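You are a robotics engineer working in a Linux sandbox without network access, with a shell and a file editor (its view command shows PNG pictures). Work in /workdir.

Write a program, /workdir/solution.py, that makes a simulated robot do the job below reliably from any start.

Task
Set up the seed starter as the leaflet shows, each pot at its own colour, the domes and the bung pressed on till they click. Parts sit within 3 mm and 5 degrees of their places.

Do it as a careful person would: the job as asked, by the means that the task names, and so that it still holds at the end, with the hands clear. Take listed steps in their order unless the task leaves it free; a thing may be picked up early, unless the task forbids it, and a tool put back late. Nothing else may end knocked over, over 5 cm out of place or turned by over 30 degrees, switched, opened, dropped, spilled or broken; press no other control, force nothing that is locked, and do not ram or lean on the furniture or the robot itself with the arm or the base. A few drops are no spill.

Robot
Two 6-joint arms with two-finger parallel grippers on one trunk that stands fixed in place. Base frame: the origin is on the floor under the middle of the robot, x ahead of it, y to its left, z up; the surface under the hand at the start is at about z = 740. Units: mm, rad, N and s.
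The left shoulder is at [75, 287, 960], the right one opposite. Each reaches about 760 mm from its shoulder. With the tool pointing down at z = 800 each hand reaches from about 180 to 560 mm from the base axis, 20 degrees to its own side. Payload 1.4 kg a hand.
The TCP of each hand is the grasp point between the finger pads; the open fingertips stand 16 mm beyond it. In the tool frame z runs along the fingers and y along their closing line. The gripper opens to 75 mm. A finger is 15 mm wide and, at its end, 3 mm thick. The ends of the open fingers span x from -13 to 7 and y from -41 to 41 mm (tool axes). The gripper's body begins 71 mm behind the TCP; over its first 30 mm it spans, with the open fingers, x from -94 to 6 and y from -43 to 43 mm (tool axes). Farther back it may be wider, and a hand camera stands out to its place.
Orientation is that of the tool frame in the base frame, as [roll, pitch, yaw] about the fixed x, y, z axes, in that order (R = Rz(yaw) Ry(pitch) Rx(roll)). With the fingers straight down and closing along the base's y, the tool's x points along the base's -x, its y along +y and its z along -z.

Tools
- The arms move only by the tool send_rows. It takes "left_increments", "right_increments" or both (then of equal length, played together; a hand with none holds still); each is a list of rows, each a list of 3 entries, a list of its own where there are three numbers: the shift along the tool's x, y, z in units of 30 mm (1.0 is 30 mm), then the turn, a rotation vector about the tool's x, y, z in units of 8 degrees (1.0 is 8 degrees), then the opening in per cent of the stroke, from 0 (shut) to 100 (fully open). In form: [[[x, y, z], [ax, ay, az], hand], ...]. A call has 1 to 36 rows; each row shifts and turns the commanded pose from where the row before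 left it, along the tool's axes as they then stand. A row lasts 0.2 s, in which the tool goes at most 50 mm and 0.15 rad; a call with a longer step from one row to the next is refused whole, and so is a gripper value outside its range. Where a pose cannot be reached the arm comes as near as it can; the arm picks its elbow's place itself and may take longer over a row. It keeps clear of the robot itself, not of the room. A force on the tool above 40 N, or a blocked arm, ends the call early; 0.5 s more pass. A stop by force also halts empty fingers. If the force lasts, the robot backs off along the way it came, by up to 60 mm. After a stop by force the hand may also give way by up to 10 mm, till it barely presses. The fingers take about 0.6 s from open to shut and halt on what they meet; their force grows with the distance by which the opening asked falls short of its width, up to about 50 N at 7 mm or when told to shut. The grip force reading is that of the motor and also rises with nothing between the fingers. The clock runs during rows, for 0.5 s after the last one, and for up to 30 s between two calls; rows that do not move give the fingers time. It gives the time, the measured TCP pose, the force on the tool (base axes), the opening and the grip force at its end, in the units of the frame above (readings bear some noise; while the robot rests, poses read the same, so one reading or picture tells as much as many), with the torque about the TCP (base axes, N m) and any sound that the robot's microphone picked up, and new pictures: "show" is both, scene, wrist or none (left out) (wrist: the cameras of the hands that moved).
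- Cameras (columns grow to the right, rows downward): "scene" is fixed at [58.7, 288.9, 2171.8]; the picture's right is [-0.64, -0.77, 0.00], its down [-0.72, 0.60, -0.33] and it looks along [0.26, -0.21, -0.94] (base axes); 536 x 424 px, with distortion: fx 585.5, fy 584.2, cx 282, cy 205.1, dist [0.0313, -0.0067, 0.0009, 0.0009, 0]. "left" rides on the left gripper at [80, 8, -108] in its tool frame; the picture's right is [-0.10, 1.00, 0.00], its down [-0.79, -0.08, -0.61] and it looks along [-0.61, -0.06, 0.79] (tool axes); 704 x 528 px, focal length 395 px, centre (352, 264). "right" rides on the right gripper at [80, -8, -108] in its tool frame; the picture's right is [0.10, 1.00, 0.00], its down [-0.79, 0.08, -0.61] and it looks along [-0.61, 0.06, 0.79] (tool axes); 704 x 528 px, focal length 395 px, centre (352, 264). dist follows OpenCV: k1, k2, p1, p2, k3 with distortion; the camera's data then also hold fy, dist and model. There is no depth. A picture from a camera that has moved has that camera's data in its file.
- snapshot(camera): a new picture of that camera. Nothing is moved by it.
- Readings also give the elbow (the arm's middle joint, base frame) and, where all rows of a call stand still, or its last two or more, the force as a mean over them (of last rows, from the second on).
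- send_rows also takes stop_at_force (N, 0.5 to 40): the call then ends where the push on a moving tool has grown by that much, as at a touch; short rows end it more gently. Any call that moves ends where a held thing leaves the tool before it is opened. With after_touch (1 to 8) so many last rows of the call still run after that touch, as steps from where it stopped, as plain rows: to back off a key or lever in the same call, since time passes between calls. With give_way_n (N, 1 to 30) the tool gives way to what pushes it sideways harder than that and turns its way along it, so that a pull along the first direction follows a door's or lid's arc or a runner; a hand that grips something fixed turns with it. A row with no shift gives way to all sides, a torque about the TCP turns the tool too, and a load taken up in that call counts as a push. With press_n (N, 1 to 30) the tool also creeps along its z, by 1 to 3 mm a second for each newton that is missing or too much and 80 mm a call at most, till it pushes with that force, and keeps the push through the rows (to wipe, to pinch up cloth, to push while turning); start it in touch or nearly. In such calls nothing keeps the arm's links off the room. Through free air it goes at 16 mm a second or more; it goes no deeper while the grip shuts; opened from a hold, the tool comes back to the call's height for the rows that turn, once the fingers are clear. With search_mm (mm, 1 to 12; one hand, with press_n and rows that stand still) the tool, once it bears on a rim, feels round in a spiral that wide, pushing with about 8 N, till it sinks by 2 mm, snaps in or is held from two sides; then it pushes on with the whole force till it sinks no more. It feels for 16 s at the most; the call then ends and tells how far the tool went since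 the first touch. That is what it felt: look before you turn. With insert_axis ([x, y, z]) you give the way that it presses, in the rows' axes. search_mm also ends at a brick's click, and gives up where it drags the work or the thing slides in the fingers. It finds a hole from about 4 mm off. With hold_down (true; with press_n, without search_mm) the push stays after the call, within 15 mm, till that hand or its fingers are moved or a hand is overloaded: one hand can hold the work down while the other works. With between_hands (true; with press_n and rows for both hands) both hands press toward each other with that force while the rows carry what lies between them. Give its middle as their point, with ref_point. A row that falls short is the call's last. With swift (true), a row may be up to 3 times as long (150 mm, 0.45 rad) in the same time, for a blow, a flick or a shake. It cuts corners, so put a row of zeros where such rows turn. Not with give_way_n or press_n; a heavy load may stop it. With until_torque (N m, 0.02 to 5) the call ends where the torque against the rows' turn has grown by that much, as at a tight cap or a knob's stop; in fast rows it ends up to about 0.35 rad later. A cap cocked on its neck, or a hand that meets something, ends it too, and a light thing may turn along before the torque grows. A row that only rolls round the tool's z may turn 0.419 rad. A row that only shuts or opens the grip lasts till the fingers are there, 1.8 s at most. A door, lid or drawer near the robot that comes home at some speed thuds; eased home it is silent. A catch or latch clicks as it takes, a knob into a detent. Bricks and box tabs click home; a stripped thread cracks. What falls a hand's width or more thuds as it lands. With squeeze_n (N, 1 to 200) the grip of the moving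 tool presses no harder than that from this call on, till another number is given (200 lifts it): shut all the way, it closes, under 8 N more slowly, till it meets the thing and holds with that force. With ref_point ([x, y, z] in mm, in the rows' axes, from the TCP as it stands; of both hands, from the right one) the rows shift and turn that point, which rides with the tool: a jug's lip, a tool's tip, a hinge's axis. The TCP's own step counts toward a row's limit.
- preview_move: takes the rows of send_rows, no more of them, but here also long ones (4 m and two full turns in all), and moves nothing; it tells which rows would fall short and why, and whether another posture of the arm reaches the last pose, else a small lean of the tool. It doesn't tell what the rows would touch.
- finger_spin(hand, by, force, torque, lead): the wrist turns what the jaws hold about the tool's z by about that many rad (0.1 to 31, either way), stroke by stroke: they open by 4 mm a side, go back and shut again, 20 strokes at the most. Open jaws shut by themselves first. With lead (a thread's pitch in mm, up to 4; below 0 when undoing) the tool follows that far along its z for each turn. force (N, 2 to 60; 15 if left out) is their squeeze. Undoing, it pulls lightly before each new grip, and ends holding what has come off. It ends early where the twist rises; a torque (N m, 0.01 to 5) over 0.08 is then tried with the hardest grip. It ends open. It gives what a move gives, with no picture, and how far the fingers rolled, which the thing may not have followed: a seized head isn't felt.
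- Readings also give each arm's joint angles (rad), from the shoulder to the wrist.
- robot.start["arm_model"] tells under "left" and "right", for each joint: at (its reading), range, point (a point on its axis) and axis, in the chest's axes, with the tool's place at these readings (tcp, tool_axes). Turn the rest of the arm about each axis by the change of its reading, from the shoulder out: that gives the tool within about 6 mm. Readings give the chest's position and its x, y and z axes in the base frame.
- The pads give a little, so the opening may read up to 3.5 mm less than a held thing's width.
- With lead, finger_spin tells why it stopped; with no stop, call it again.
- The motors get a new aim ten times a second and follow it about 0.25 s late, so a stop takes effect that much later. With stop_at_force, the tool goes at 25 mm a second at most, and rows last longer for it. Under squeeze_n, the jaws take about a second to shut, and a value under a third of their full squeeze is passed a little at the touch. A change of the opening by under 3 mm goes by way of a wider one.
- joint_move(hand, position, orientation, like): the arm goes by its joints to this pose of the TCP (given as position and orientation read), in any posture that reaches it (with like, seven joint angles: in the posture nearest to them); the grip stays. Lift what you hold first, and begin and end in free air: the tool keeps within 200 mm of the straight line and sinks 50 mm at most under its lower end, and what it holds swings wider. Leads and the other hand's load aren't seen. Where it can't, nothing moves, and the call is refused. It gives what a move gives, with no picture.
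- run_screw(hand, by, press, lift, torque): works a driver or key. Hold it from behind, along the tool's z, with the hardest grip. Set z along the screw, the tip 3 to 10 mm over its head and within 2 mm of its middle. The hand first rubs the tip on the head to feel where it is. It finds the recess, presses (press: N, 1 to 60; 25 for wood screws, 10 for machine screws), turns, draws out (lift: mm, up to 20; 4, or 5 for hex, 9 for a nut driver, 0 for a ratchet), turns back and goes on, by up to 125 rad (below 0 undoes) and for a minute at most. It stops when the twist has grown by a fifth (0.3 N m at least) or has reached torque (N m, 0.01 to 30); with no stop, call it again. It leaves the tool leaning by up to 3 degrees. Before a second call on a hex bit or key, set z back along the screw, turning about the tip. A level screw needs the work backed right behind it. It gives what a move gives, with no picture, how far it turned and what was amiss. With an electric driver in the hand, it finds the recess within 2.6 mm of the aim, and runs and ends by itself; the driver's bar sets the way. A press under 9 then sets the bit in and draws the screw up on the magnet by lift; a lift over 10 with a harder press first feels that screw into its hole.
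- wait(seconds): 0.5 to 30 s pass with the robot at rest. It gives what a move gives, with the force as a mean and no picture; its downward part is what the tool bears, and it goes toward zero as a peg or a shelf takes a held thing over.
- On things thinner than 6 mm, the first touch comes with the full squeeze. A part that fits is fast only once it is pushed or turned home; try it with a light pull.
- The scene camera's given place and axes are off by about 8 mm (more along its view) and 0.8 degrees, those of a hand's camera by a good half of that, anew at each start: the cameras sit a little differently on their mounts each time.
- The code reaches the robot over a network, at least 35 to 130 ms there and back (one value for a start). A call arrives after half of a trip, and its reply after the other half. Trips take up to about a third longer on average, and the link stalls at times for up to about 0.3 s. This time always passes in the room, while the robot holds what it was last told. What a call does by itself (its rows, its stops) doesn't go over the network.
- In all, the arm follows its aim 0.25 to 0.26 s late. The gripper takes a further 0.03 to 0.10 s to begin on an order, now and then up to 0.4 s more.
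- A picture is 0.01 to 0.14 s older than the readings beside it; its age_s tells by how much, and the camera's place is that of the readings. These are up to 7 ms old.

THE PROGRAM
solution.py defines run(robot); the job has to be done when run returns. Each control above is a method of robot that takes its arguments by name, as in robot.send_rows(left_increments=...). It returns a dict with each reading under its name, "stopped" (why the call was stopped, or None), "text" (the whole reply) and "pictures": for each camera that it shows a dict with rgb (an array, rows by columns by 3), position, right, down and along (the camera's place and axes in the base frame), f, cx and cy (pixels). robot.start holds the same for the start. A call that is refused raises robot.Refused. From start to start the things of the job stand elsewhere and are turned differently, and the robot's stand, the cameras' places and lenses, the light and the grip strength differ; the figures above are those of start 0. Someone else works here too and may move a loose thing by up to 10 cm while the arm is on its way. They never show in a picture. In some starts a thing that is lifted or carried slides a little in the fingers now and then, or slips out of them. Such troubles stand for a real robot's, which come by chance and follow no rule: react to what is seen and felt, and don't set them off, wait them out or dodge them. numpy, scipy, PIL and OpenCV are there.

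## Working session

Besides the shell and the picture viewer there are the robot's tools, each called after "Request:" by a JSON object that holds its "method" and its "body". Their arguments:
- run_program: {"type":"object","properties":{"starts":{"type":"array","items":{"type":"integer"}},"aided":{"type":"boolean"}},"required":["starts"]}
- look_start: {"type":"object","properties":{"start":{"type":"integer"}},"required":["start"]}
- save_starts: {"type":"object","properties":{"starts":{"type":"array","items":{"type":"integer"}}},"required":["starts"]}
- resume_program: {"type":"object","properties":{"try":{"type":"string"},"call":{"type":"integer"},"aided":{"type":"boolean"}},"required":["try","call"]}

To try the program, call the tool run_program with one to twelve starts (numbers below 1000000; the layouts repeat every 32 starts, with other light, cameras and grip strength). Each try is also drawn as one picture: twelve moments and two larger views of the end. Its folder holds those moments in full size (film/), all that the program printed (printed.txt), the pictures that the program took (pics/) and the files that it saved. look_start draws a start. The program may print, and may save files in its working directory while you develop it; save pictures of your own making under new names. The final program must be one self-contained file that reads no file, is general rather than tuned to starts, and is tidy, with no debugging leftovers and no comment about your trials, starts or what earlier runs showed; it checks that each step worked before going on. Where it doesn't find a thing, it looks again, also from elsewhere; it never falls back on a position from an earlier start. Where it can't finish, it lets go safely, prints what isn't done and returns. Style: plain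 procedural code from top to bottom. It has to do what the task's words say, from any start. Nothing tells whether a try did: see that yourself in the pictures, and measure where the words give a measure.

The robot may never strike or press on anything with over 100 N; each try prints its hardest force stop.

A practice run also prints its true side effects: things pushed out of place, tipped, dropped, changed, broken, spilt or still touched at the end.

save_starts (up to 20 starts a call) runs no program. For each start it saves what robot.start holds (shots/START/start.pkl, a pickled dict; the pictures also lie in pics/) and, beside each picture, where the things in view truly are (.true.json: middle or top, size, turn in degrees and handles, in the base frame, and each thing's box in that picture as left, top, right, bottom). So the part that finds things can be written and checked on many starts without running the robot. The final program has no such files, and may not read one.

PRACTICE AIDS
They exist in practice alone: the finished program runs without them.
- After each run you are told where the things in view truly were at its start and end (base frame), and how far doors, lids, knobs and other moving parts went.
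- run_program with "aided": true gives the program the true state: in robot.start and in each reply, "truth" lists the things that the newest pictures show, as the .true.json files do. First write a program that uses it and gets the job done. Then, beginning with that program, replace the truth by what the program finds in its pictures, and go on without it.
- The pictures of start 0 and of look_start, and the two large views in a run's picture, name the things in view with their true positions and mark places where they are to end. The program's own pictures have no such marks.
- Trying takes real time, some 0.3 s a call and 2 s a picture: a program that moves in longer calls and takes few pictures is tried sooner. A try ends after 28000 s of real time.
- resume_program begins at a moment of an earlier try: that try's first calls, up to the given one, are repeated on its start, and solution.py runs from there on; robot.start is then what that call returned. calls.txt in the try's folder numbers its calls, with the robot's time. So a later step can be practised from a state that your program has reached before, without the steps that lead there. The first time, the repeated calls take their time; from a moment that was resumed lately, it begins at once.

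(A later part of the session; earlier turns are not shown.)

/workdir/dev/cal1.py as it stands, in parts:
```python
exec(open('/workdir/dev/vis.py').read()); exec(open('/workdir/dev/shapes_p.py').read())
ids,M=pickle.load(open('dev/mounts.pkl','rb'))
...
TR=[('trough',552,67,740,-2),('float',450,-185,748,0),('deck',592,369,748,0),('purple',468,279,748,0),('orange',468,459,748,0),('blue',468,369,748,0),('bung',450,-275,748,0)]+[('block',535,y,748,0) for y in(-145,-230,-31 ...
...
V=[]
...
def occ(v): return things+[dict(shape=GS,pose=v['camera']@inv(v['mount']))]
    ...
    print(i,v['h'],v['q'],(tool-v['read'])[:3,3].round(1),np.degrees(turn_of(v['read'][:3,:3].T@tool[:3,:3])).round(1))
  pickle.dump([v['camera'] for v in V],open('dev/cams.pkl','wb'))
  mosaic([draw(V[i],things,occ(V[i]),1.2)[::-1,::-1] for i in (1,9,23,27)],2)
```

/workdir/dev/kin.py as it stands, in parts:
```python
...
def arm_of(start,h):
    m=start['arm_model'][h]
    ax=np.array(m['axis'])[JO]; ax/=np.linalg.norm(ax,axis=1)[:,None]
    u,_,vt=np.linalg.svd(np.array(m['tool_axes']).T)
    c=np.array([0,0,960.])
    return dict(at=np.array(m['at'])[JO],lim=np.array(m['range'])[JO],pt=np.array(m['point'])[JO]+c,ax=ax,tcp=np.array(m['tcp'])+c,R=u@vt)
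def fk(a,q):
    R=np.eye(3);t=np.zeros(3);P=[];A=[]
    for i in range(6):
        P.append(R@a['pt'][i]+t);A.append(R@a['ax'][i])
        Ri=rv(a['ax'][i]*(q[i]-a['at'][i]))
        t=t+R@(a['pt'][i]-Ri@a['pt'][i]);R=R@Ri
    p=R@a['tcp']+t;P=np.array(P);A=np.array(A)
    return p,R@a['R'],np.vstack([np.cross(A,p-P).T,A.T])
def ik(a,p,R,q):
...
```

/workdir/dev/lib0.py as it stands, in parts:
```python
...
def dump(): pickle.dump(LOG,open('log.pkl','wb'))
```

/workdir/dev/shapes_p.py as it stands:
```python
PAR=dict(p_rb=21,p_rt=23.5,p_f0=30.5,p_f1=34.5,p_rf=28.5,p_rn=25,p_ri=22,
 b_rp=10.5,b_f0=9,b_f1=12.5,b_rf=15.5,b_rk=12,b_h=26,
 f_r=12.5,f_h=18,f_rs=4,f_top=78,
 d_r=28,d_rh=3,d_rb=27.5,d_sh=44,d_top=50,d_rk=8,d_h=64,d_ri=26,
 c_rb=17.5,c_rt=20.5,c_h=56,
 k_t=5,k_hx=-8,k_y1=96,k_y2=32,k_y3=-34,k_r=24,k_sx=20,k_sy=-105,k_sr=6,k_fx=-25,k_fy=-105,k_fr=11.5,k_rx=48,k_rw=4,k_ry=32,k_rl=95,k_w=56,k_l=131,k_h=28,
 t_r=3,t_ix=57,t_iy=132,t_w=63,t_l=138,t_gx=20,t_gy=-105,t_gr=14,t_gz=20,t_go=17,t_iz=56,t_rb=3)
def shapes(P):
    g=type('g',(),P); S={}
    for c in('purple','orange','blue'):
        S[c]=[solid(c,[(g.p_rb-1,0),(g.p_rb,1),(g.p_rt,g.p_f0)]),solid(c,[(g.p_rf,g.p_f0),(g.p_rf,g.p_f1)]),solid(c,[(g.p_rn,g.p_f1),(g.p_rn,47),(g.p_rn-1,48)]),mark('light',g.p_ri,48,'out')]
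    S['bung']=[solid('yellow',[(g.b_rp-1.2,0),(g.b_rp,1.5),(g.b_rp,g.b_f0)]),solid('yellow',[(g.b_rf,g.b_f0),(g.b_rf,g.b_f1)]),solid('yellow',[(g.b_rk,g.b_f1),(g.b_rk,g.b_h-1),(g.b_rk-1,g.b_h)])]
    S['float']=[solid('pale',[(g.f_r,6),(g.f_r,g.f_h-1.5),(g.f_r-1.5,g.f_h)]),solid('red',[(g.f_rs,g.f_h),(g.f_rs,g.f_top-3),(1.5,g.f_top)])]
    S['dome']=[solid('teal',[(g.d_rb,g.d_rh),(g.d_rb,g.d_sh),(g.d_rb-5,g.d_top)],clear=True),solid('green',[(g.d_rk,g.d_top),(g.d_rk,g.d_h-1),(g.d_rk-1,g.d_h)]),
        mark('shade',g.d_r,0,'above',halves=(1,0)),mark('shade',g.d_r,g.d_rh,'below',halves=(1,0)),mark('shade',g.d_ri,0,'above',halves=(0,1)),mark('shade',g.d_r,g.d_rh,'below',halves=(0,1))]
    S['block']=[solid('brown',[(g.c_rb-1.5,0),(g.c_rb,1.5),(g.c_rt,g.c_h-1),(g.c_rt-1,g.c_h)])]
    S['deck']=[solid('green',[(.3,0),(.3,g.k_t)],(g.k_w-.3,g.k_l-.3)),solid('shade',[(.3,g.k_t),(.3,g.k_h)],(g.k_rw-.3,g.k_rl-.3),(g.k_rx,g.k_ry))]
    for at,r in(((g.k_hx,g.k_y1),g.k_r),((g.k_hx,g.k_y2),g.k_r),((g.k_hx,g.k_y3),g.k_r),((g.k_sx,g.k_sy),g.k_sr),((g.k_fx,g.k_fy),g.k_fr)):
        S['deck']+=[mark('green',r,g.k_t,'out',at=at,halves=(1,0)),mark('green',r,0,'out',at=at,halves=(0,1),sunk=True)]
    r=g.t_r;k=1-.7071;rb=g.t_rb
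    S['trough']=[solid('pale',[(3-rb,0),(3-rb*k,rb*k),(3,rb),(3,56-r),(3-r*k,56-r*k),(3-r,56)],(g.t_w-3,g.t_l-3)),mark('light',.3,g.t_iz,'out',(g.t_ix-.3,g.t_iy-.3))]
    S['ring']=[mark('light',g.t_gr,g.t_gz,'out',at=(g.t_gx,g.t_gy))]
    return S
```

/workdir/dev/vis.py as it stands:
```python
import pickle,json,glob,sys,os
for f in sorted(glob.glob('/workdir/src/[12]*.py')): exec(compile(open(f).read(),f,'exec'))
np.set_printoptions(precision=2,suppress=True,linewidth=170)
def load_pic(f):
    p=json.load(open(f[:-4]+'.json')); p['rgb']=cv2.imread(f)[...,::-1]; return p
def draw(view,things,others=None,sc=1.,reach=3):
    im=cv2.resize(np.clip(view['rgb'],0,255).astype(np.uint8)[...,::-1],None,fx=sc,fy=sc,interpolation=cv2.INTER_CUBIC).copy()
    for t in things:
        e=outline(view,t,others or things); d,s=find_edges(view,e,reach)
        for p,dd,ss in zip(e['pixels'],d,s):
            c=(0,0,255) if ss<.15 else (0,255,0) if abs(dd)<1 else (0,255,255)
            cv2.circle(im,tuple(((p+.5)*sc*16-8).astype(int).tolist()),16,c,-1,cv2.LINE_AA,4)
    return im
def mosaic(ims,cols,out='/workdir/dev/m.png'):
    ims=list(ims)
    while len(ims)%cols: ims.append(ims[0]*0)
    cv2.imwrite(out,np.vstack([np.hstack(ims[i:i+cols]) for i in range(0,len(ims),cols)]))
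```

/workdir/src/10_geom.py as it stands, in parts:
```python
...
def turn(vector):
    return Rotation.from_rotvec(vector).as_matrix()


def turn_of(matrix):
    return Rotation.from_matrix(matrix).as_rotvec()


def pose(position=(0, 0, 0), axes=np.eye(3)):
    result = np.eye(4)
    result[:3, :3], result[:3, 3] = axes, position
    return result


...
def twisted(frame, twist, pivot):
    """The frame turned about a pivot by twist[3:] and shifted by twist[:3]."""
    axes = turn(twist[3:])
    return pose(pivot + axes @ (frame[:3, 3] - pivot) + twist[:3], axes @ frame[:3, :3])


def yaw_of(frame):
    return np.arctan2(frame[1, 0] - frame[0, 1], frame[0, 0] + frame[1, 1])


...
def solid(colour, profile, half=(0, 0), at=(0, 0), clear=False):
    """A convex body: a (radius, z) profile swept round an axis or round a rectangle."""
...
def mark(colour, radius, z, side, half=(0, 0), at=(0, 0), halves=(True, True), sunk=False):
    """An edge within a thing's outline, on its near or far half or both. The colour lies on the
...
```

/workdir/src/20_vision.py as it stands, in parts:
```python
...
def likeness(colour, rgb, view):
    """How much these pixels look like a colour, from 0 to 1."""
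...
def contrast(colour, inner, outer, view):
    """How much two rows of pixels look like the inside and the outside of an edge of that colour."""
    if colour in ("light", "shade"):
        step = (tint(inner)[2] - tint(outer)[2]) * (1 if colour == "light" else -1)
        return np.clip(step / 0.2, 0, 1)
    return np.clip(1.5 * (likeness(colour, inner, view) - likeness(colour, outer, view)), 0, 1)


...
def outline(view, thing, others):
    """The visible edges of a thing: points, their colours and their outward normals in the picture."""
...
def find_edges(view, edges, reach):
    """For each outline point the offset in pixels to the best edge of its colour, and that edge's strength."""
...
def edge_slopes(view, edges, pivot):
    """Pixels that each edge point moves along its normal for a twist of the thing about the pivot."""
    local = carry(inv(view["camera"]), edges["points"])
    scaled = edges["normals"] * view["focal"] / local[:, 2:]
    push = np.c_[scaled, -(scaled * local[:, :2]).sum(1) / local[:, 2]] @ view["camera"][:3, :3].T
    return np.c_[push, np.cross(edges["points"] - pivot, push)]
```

View /workdir/dev/m.png

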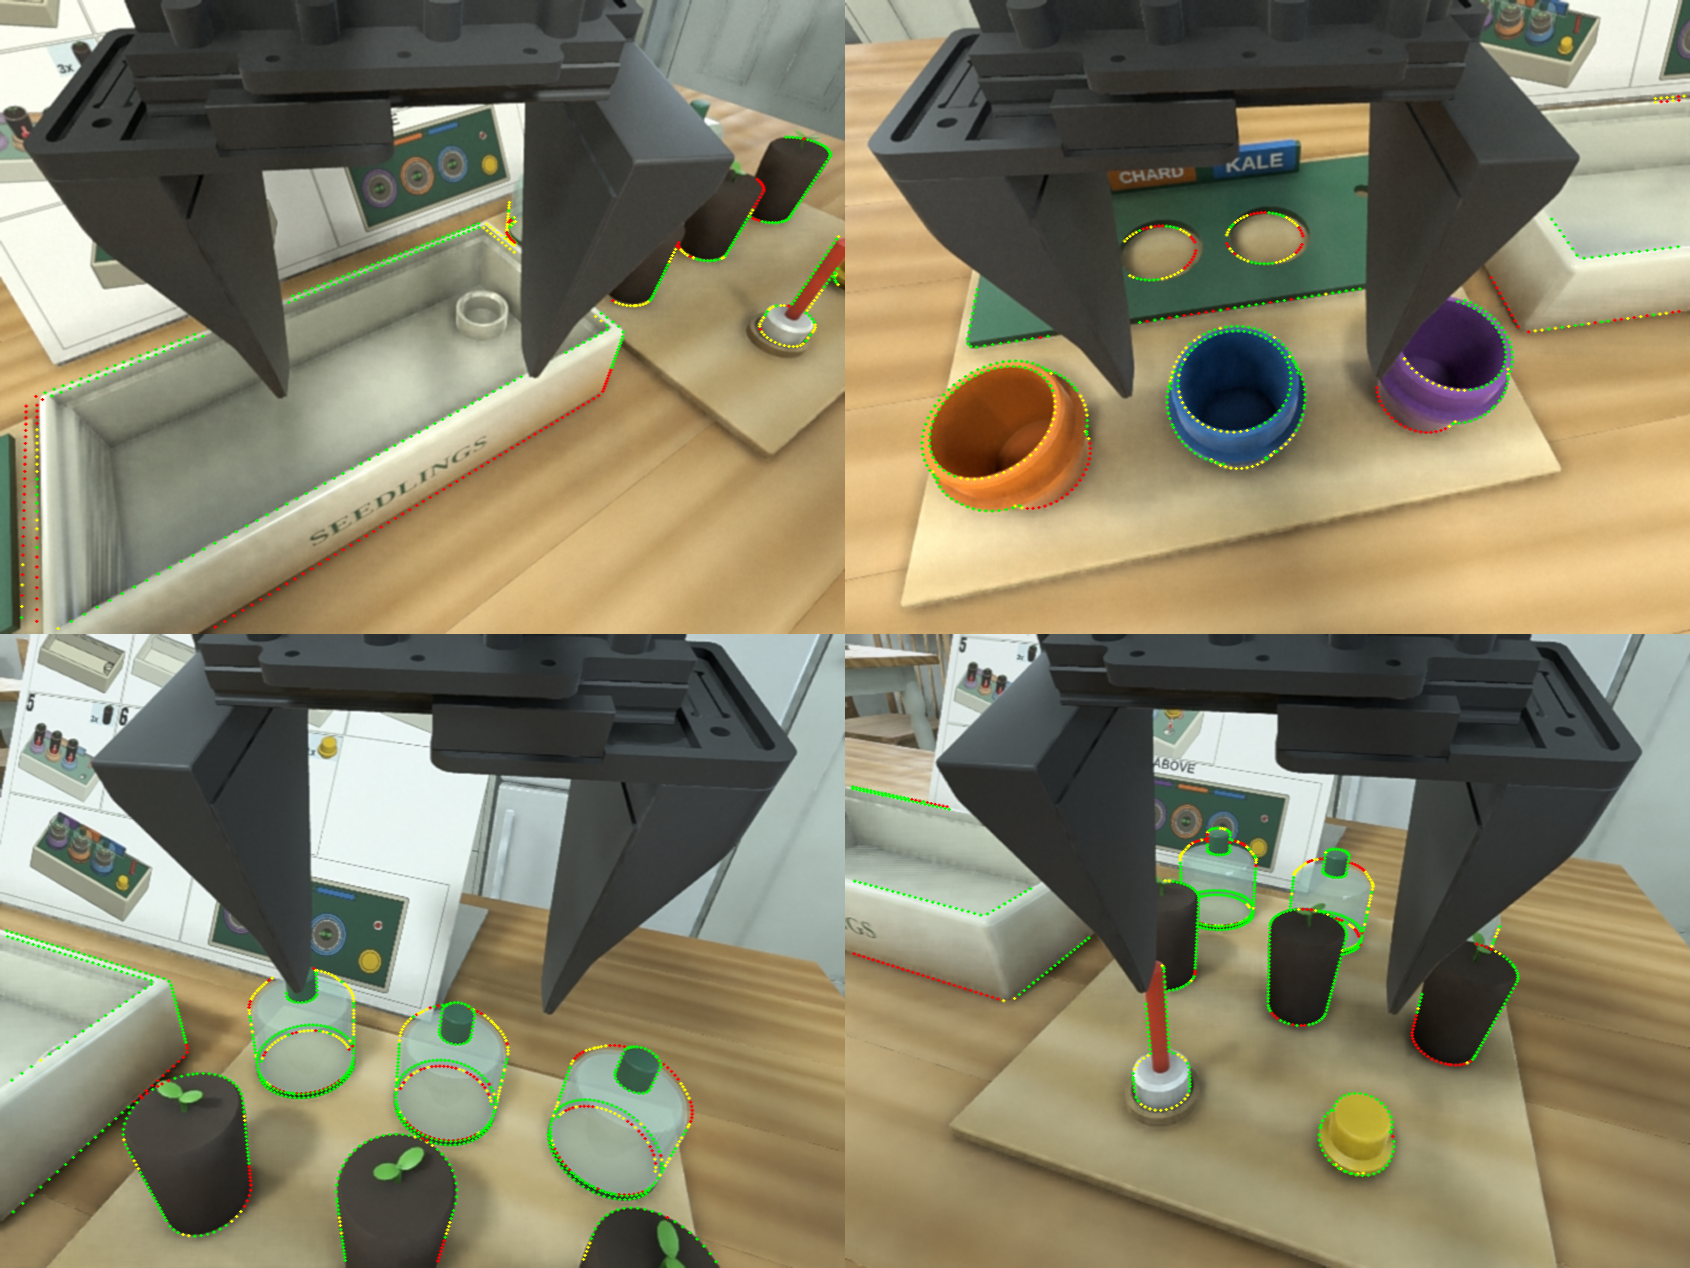

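```bash
cd /workdir; python3 - <<'E'
s=open('src/20_vision.py').read()
s=s.replace('''    return np.clip(1.5 * (likeness(colour, inner, view) - likeness(colour, outer, view)), 0, 1)
''','''    inside, outside = likeness(colour, inner, view), likeness(colour, outer, view)
    faint = 0.3 * np.clip(np.log((inside + 1e-4) / (outside + 1e-4)), 0, 1)
    return np.clip(1.5 * (inside - outside), faint, 1)
''')
open('src/20_vision.py','w').write(s)
s=open('dev/shapes_p.py').read()
s=s.replace("""mark('light',.3,g.t_iz,'out',(g.t_ix-.3,g.t_iy-.3))]
    S['ring']=[mark('light',g.t_gr,g.t_gz,'out',at=(g.t_gx,g.t_gy))]""","""mark('light',.3,g.t_iz,'out',(g.t_ix-.3,g.t_iy-.3)),mark('light',g.t_gr,g.t_gz,'out',at=(g.t_gx,g.t_gy),sunk=True)]""")
s=s.replace("k_y1=96,k_y2=32,k_y3=-34,k_r=24","k_y1=96,k_y2=30,k_y3=-36,k_r=24").replace("t_gx=20,t_gy=-105,t_gr=14,t_gz=20","t_gx=20,t_gy=-107,t_gr=14,t_gz=18")
open('dev/shapes_p.py','w').write(s)
E
cat > dev/cal2.py <<'E'
__name__='x'
exec(open('/workdir/dev/cal1.py').read())
from scipy.spatial import cKDTree
for v,c in zip(V,pickle.load(open('dev/cams.pkl','rb'))): v['camera']=c
if os.path.exists('dev/cal2.pkl'):
    P2,cams,poses=pickle.load(open('dev/cal2.pkl','rb'))
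    PAR.update({k:x for k,x in P2.items() if k not in sys.argv[2:]})
    for v,c in zip(V,cams): v['camera']=c
    for t,p in zip(things,poses): t['pose']=p
PRE=dict(purple='p',orange='p',blue='p',bung='b',float='f',dome='d',block='c',deck='k',trough='t')
keys=list(PAR);P0=dict(PAR)
FIX=dict(k_w=56,k_l=131,k_h=28,t_w=63,t_l=138,f_top=78,d_h=64,b_h=26)
nV,nT=len(V),len(things)
for reach in eval(sys.argv[1]):
    S=shapes(PAR)
    for t in things: t['shape']=S[t['name']]
    SP={k:shapes({**PAR,k:PAR[k]+.3}) for k in keys}
    N=6*nV+6*nT+len(keys);A=np.zeros((N,N));b=np.zeros(N);R={}
    for i,v in enumerate(V):
        piv=(v['camera']@inv(v['mount']))[:3,3]
        A[6*i:6*i+6,6*i:6*i+6]+=np.diag(1/np.array([8,8,8,.1,.1,.1])**2)
        for j,t in enumerate(things):
            e=outline(v,t,occ(v))
            if len(e['points'])<10: continue
            d,s=find_edges(v,e,reach);w=s*e['weight']/(1+(d/(reach/2.5))**2)/4
            R.setdefault(t['name'],[]).append(d[s>.3])
            ks=[k for k in keys if k[0]==PRE[t['name']]];JS=[]
            for k in ks:
                e2=outline(v,dict(t,shape=SP[k][t['name']]),[])
                dist,ii=cKDTree(np.c_[e2['points'],e2['normals']*5]).query(np.c_[e['points'],e['normals']*5])
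                JS.append(np.where(dist<1.5,((e2['pixels'][ii]-e['pixels'])*e['normals']).sum(1)/.3,0))
            J=np.c_[-edge_slopes(v,e,piv),edge_slopes(v,e,t['pose'][:3,3]),np.array(JS).T]
            idx=np.r_[6*i+np.arange(6),6*nV+6*j+np.arange(6),[6*nV+6*nT+keys.index(k) for k in ks]]
            A[np.ix_(idx,idx)]+=J.T@(J*w[:,None]);b[idx]+=J.T@(w*d)
    for j,(t,tr) in enumerate(zip(things,TR)):
        o=6*nV+6*j;W=np.diag(1/np.array([.3,.3,.01,1e-5,1e-5,.005 if t['name'] in('deck','trough') else 1e-5])**2)
        A[o:o+6,o:o+6]+=W;b[o:o+6]+=W@np.r_[np.array(tr[1:4])-t['pose'][:3,3],0,0,np.radians(tr[4])-yaw_of(t['pose'])]
    for m,k in enumerate(keys):
        o=6*nV+6*nT+m
        if k in FIX: A[o,o]+=100;b[o]+=100*(FIX[k]-PAR[k])
        else: A[o,o]+=.5
    x=np.linalg.solve(A,b)
    for i,v in enumerate(V): v['camera']=twisted(v['camera'],x[6*i:6*i+6],(v['camera']@inv(v['mount']))[:3,3])
    for j,t in enumerate(things): t['pose']=twisted(t['pose'],x[6*nV+6*j:][:6],t['pose'][:3,3])
    for m,k in enumerate(keys): PAR[k]+=x[6*nV+6*nT+m]
    print(reach,{n:round(float(np.median(abs(np.concatenate(r)))),2) for n,r in R.items()})
print(', '.join(f'{k}={x:.1f}' for k,x in PAR.items()))
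print([(t['name'],(t['pose'][:2,3]-tr[1:3]).round(1).tolist(),round(np.degrees(yaw_of(t['pose'])),2)) for t,tr in zip(things,TR)])
pickle.dump((PAR,[v['camera'] for v in V],[t['pose'] for t in things]),open('dev/cal2.pkl','wb'))
S=shapes(PAR)
for t in things: t['shape']=S[t['name']]
mosaic([draw(V[i],things,occ(V[i]),1.2)[::-1,::-1] for i in (2,6,7,36)],2)
E
rm -f dev/cal2.pkl; time python3 dev/cal2.py "[9,8,6,5,4,3,3,2]"
```

```text
9 {'trough': 0.43, 'deck': 0.78, 'block': 0.4, 'dome': 0.68, 'float': 0.54, 'purple': 0.56, 'blue': 0.62, 'orange': 0.65, 'bung': 0.68}
8 {'trough': 0.39, 'deck': 0.56, 'block': 0.43, 'dome': 0.63, 'float': 0.51, 'purple': 0.33, 'blue': 0.36, 'orange': 0.47, 'bung': 0.43}
6 {'trough': 0.38, 'deck': 0.63, 'block': 0.42, 'dome': 0.66, 'float': 0.53, 'purple': 0.35, 'blue': 0.35, 'orange': 0.45, 'bung': 0.39}
5 {'trough': 0.35, 'deck': 0.58, 'block': 0.41, 'dome': 0.62, 'float': 0.52, 'purple': 0.33, 'blue': 0.32, 'orange': 0.41, 'bung': 0.36}
4 {'trough': 0.33, 'deck': 0.51, 'block': 0.4, 'dome': 0.54, 'float': 0.5, 'purple': 0.31, 'blue': 0.31, 'orange': 0.38, 'bung': 0.36}
3 {'trough': 0.29, 'deck': 0.43, 'block': 0.38, 'dome': 0.4, 'float': 0.48, 'purple': 0.29, 'blue': 0.3, 'orange': 0.33, 'bung': 0.33}
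3 {'trough': 0.25, 'deck': 0.34, 'block': 0.36, 'dome': 0.27, 'float': 0.46, 'purple': 0.28, 'blue': 0.27, 'orange': 0.3, 'bung': 0.31}
2 {'trough': 0.22, 'deck': 0.28, 'block': 0.36, 'dome': 0.19, 'float': 0.43, 'purple': 0.26, 'blue': 0.25, 'orange': 0.29, 'bung': 0.29}
p_rb=21.0, p_rt=23.6, p_f0=29.9, p_f1=34.7, p_rf=28.2, p_rn=24.7, p_ri=21.6, b_rp=10.1, b_f0=8.0, b_f1=11.0, b_rf=15.4, b_rk=11.8, b_h=26.0, f_r=12.7, f_h=19.6, f_rs=3.9, f_top=78.0, d_r=28.1, d_rh=4.0, d_rb=28.0, d_sh=37.3, d_top=49.9, d_rk=7.8, d_h=64.0, d_ri=27.7, c_rb=17.4, c_rt=20.6, c_h=56.3, k_t=5.4, k_hx=-10.0, k_y1=95.1, k_y2=29.1, k_y3=-37.0, k_r=24.5, k_sx=18.3, k_sy=-104.9, k_sr=5.9, k_fx=-29.8, k_fy=-105.0, k_fr=10.8, k_rx=45.6, k_rw=3.1, k_ry=28.8, k_rl=96.3, k_w=55.7, k_l=131.0, k_h=28.0, t_r=3.7, t_ix=56.8, t_iy=131.7, t_w=62.9, t_l=138.0, t_gx=19.8, t_gy=-104.9, t_gr=13.0, t_gz=20.4, t_go=17.0, t_iz=56.0, t_rb=4.5
[('trough', [0.2, -0.0], np.float64(-2.0)), ('float', [-0.1, -0.1], np.float64(-0.0)), ('deck', [1.5, 0.1], np.float64(0.0)), ('purple', [-0.4, -0.0], np.float64(0.0)), ('orange', [-0.6, 0.0], np.float64(-0.0)), ('blue', [-0.5, 0.0], np.float64(-0.0)), ('bung', [0.0, -0.0], np.float64(0.0)), ('block', [-0.0, -0.0], np.float64(0.0)), ('block', [0.0, 0.0], np.float64(0.0)), ('block', [-0.0, 0.1], np.float64(0.0)), ('dome', [-0.0, -0.0], np.float64(0.0)), ('dome', [-0.0, 0.0], np.float64(0.0)), ('dome', [0.0, 0.1], np.float64(-0.0))]
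real	0m54.408s
user	0m54.130s
sys	0m0.371s
```

View /workdir/dev/m.png

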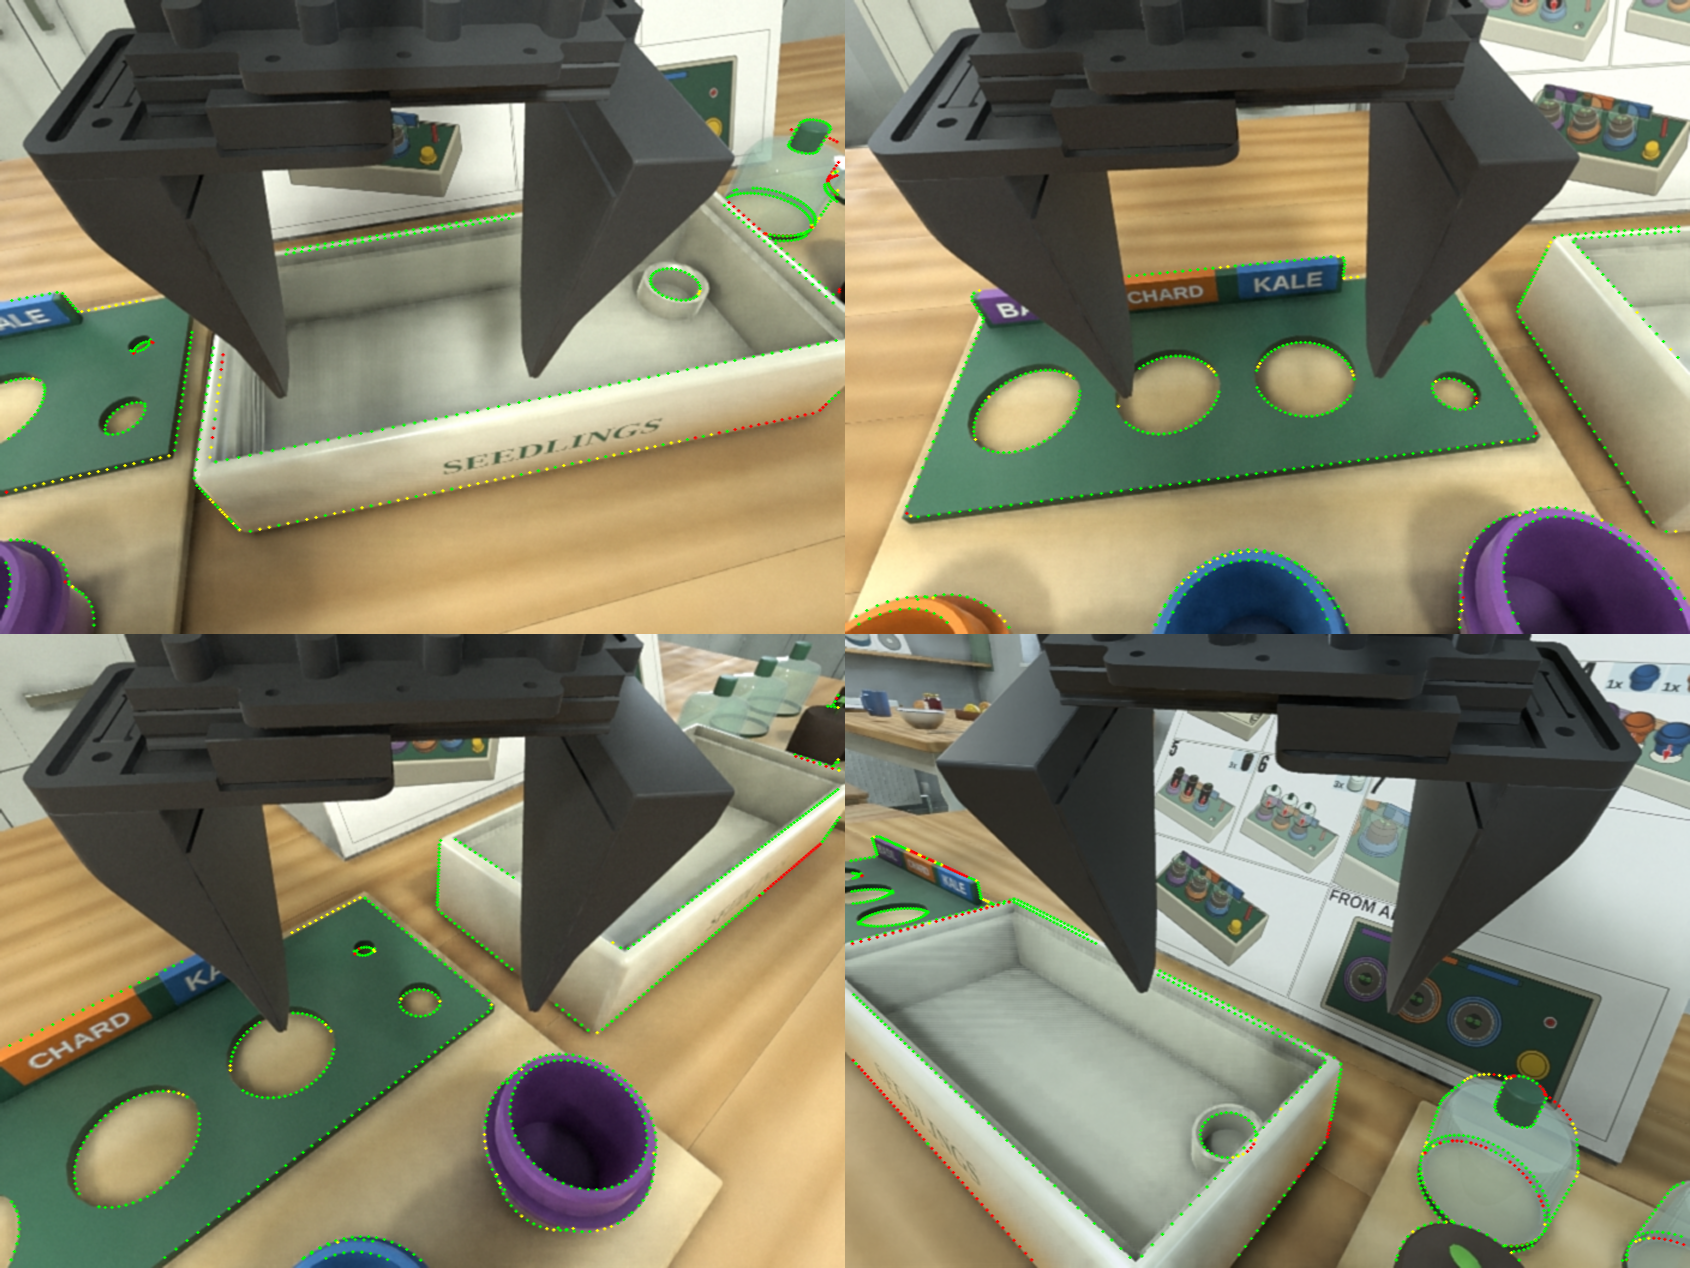

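```bash
cd /workdir; python3 - <<'E'
s=open('dev/shapes_p.py').read()
s=s.replace("S['deck']=[solid('green',[(.3,0),(.3,g.k_t)],(g.k_w-.3,g.k_l-.3)),","H=(g.k_w-.3,g.k_l-.3)\n    S['deck']=[solid(None,[(.3,0),(.3,g.k_t)],H),mark('green',.3,g.k_t,'in',H,halves=(0,1)),mark('light',.3,g.k_t,'in',H,halves=(1,0)),mark('shade',.3,0,'above',H,halves=(1,0)),")
s=s.replace("mark('green',r,0,'out',at=at,halves=(0,1),sunk=True)]","mark('light',r,g.k_t,'out',at=at,halves=(0,1))]+([mark('shade',r,0,'above',at=at,halves=(0,1),sunk=True)] if r>8 else [])")
s=s.replace("[(g.d_rb,g.d_rh),(g.d_rb,g.d_sh),(g.d_rb-5,g.d_top)]","[(g.d_rb,g.d_rh),(g.d_rb,g.d_sh),(g.d_r2,g.d_z2),(10,g.d_top)]").replace("d_ri=26,","d_ri=26,d_r2=24,d_z2=45,")
s=s.replace("mark('shade',g.d_ri,0,'above',halves=(0,1))","mark('shade',g.d_ri,0,'above',halves=(0,1))").replace("d_sh=44","d_sh=38")
s=s.replace("c_h=56,","c_h=56,c_z=54,c_d=1,").replace("(g.c_rt,g.c_h-1),(g.c_rt-1,g.c_h)","(g.c_rt,g.c_z),(g.c_rt-g.c_d,g.c_h)")
open('dev/shapes_p.py','w').write(s)
E
python3 dev/cal2.py "[6,5,4,3,3,2,2,2,2]" d_ri d_sh | tail -3
cat > dev/cal3.py <<'E'
__name__='x'
exec(open('/workdir/dev/cal1.py').read())
sys.path.insert(0,'dev');import kin
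from scipy.optimize import least_squares
_,cams,_=pickle.load(open('dev/cal2.pkl','rb'))
st=pickle.load(open('shots/5/start.pkl','rb'))
for h in('left','right'):
    a=kin.arm_of(st,h);D=[]
    for v,c in zip(V,cams):
        if v['h']==h: D.append((kin.ik(a,v['read'][:3,3],v['read'][:3,:3],v['q'])[0],c@inv(v['mount'])))
    def res(x):
        o=[]
        for q,T in D:
            p,R,J=kin.fk(a,q)
            sag=-J[2]/500*np.r_[0,x[15:18],0,0]
            p,R,J=kin.fk(a,q+x[:6]+sag)
            P=pose(x[12:15])@pose(p,R)@pose(x[6:9],turn(x[9:12]))
            o.append(np.r_[(T-P)[:3,3],np.degrees(turn_of(T[:3,:3]@P[:3,:3].T))*4])
        return np.array(o)
    for name,sig in(('joints',[.1]*6+[1e-4]*3+[1e-6]*3+[1e-4]*3+[1e-6]*3),('tool',[1e-6]*6+[10]*3+[.1]*3+[1e-4]*3+[1e-6]*3),('joints+tool',[.05]*6+[10]*3+[.03]*3+[1e-4]*3+[1e-6]*3),('all',[.05]*6+[10]*3+[.03]*3+[5]*3+[.02]*3)):
        sig=np.array(sig);r=least_squares(lambda z:np.r_[res(z*sig).ravel(),z*.5],np.zeros(18),loss='soft_l1');x=r.x*sig;e=res(x)
        print(h,name,'q',np.degrees(x[:6]).round(1),'t',x[6:9].round(1),np.degrees(x[9:12]).round(1),'b',x[12:15].round(1),'sag',np.degrees(x[15:]).round(1),'rms',(np.sqrt((e**2).mean(0))/[1,1,1,4,4,4]).round(2))
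    print((e/[1,1,1,4,4,4]).round(1).T)
E
python3 dev/cal3.py
```

```text
2 {'trough': 0.16, 'deck': 0.11, 'block': 0.19, 'dome': 0.15, 'float': 0.39, 'purple': 0.21, 'blue': 0.22, 'orange': 0.22, 'bung': 0.28}
p_rb=21.0, p_rt=23.5, p_f0=29.9, p_f1=34.6, p_rf=28.3, p_rn=24.7, p_ri=21.6, b_rp=10.1, b_f0=8.0, b_f1=10.9, b_rf=15.4, b_rk=11.6, b_h=26.0, f_r=12.6, f_h=19.6, f_rs=3.9, f_top=78.0, d_r=28.1, d_rh=4.0, d_rb=28.0, d_sh=37.1, d_top=49.9, d_rk=7.8, d_h=63.9, d_ri=27.8, d_r2=25.0, d_z2=45.0, c_rb=17.3, c_rt=20.8, c_h=56.9, c_z=53.3, c_d=2.1, k_t=5.6, k_hx=-8.0, k_y1=95.1, k_y2=29.0, k_y3=-37.0, k_r=24.6, k_sx=20.1, k_sy=-105.1, k_sr=5.9, k_fx=-28.0, k_fy=-105.1, k_fr=10.9, k_rx=48.0, k_rw=3.1, k_ry=28.9, k_rl=96.4, k_w=56.0, k_l=131.0, k_h=28.0, t_r=3.7, t_ix=56.8, t_iy=132.0, t_w=62.9, t_l=138.0, t_gx=19.9, t_gy=-105.1, t_gr=13.0, t_gz=20.3, t_go=17.0, t_iz=56.0, t_rb=3.7
[('trough', [0.4, -0.0], np.float64(-2.07)), ('float', [-0.1, -0.0], np.float64(0.0)), ('deck', [-0.0, 0.1], np.float64(0.01)), ('purple', [-0.0, 0.0], np.float64(-0.0)), ('orange', [-0.1, 0.0], np.float64(-0.0)), ('blue', [-0.0, 0.0], np.float64(0.0)), ('bung', [-0.0, 0.0], np.float64(0.0)), ('block', [0.1, 0.0], np.float64(-0.0)), ('block', [0.1, 0.0], np.float64(-0.0)), ('block', [0.0, -0.0], np.float64(-0.0)), ('dome', [-0.1, -0.1], np.float64(-0.0)), ('dome', [-0.1, -0.1], np.float64(-0.0)), ('dome', [-0.1, -0.0], np.float64(0.0))]
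left joints q [ 0.7  2.2 -3.   4.   1.2 -5.7] t [-0. -0. -0.] [-0.  0.  0.] b [ 0. -0.  0.] sag [-0.  0.  0.] rms [4.42 4.47 2.16 0.43 0.19 0.2 ]
left tool q [-0.  0.  0.  0.  0.  0.] t [2.4 2.  2.6] [-0.6  3.3  6.3] b [ 0. -0. -0.] sag [0. 0. 0.] rms [2.02 4.43 3.81 0.85 0.6  0.18]
left joints+tool q [-0.   1.4 -1.6  3.5  0.9 -4.8] t [-6.7 -3.9  1.1] [-0.1  0.1  1.6] b [ 0. -0. -0.] sag [-0.  0.  0.] rms [3.17 4.41 2.94 0.35 0.2  0.19]
left all q [ 0.2 -0.2 -0.   2.6  0.8 -4.7] t [ 3.6 -0.8  1.5] [-0.3 -0.   1.4] b [14.8 -3.3  3.8] sag [0.8 0.6 1.1] rms [0.64 1.23 1.18 0.33 0.15 0.19]
[[-0.4 -0.7 -0.7 -0.1 -0.5 -0.1 -0.2  0.3 -1.2  1.3  1.3  0.4  0.4  0.3  0.4 -0.3 -0.5  0.5  0.6 -0.3]
 [-1.2 -0.8  1.4  0.9 -0.8 -0.8  0.5  0.9 -0.7  1.5  0.5 -0.4 -0.7 -0.5 -0.8  1.8 -0.6  1.1  3.7 -0.9]
 [-2.1 -1.8 -2.1  0.5 -0.3  2.   2.5  0.3  1.4 -0.3 -1.  -0.   0.   0.2  0.6 -0.6  0.6 -0.   0.5 -0.5]
 [ 0.6  0.4  0.4  0.7  0.  -0.2 -0.2  0.2 -0.4 -0.1 -0.4 -0.2 -0.1 -0.1 -0.   0.1 -0.1  0.3  0.5  0.5]
 [-0.2 -0.2  0.1 -0.   0.1 -0.1 -0.1  0.3 -0.2 -0.1 -0.1  0.1 -0.1 -0.2 -0.1  0.1 -0.1  0.  -0.3  0. ]
 [-0.  -0.2 -0.2  0.2 -0.1  0.   0.1  0.4 -0.   0.4  0.5  0.  -0.1 -0.1 -0.1 -0.1 -0.   0.2  0.1 -0. ]]
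right joints q [ 0.8  0.6 -0.9  1.3  2.3 -1.6] t [-0.  0. -0.] [ 0.  0. -0.] b [0. 0. 0.] sag [0. 0. 0.] rms [2.32 2.37 1.11 0.34 0.12 0.16]
right tool q [-0.  0.  0.  0.  0. -0.] t [ 1.4 -1.7  0.6] [ 2.   1.1 -2.3] b [ 0.  0. -0.] sag [0. 0. 0.] rms [1.31 2.24 1.67 0.39 0.36 0.16]
right joints+tool q [ 0.2  0.8 -0.8  1.2  2.  -1.5] t [-1.6  3.7 -1.5] [ 0.1 -0.1 -0.6] b [ 0.  0. -0.] sag [0. 0. 0.] rms [1.69 2.1  1.17 0.27 0.14 0.16]
right all q [ 0.4 -1.4  1.   1.   2.  -1.4] t [-0.2  0.6  0.4] [ 0.2 -0.3 -0.5] b [7.2 3.8 0.7] sag [ 0.9 -0.   0.7] rms [0.49 1.24 0.73 0.2  0.1  0.15]
[[ 0.4 -0.  -0.7 -0.9 -1.1 -0.9  0.5  0.3  0.2  0.5  0.4  0.3 -0.3  0.  -0.2  0.3  0.3  0.2 -0.2  0.3]
 [-1.  -0.5  1.8  1.7  1.9 -0.2  1.6 -0.7 -0.4 -0.6 -0.7  1.4  0.9  1.6  2.  -0.3 -1.3 -0.7 -1.5 -1.4]
 [-0.2 -0.2 -0.1  0.5  1.1 -1.2 -1.8 -0.4  0.   0.2  0.1 -0.1  0.5  1.2  1.3  0.1  0.3 -0.7 -0.3 -0.5]
 [ 0.3  0.1  0.1  0.  -0.   0.2  0.  -0.1 -0.  -0.  -0.1  0.1  0.   0.1  0.3 -0.  -0.3 -0.3 -0.4 -0.5]
 [ 0.1  0.  -0.  -0.  -0.1 -0.1 -0.1  0.1  0.1  0.1 -0.   0.1 -0.  -0.  -0.2 -0.  -0.1 -0.1 -0.  -0.2]
 [-0.1 -0.2  0.2  0.2  0.2 -0.1  0.2 -0.2 -0.1 -0.1  0.1  0.1  0.1  0.1  0.2 -0.1 -0.1 -0.2 -0.2 -0.1]]
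```

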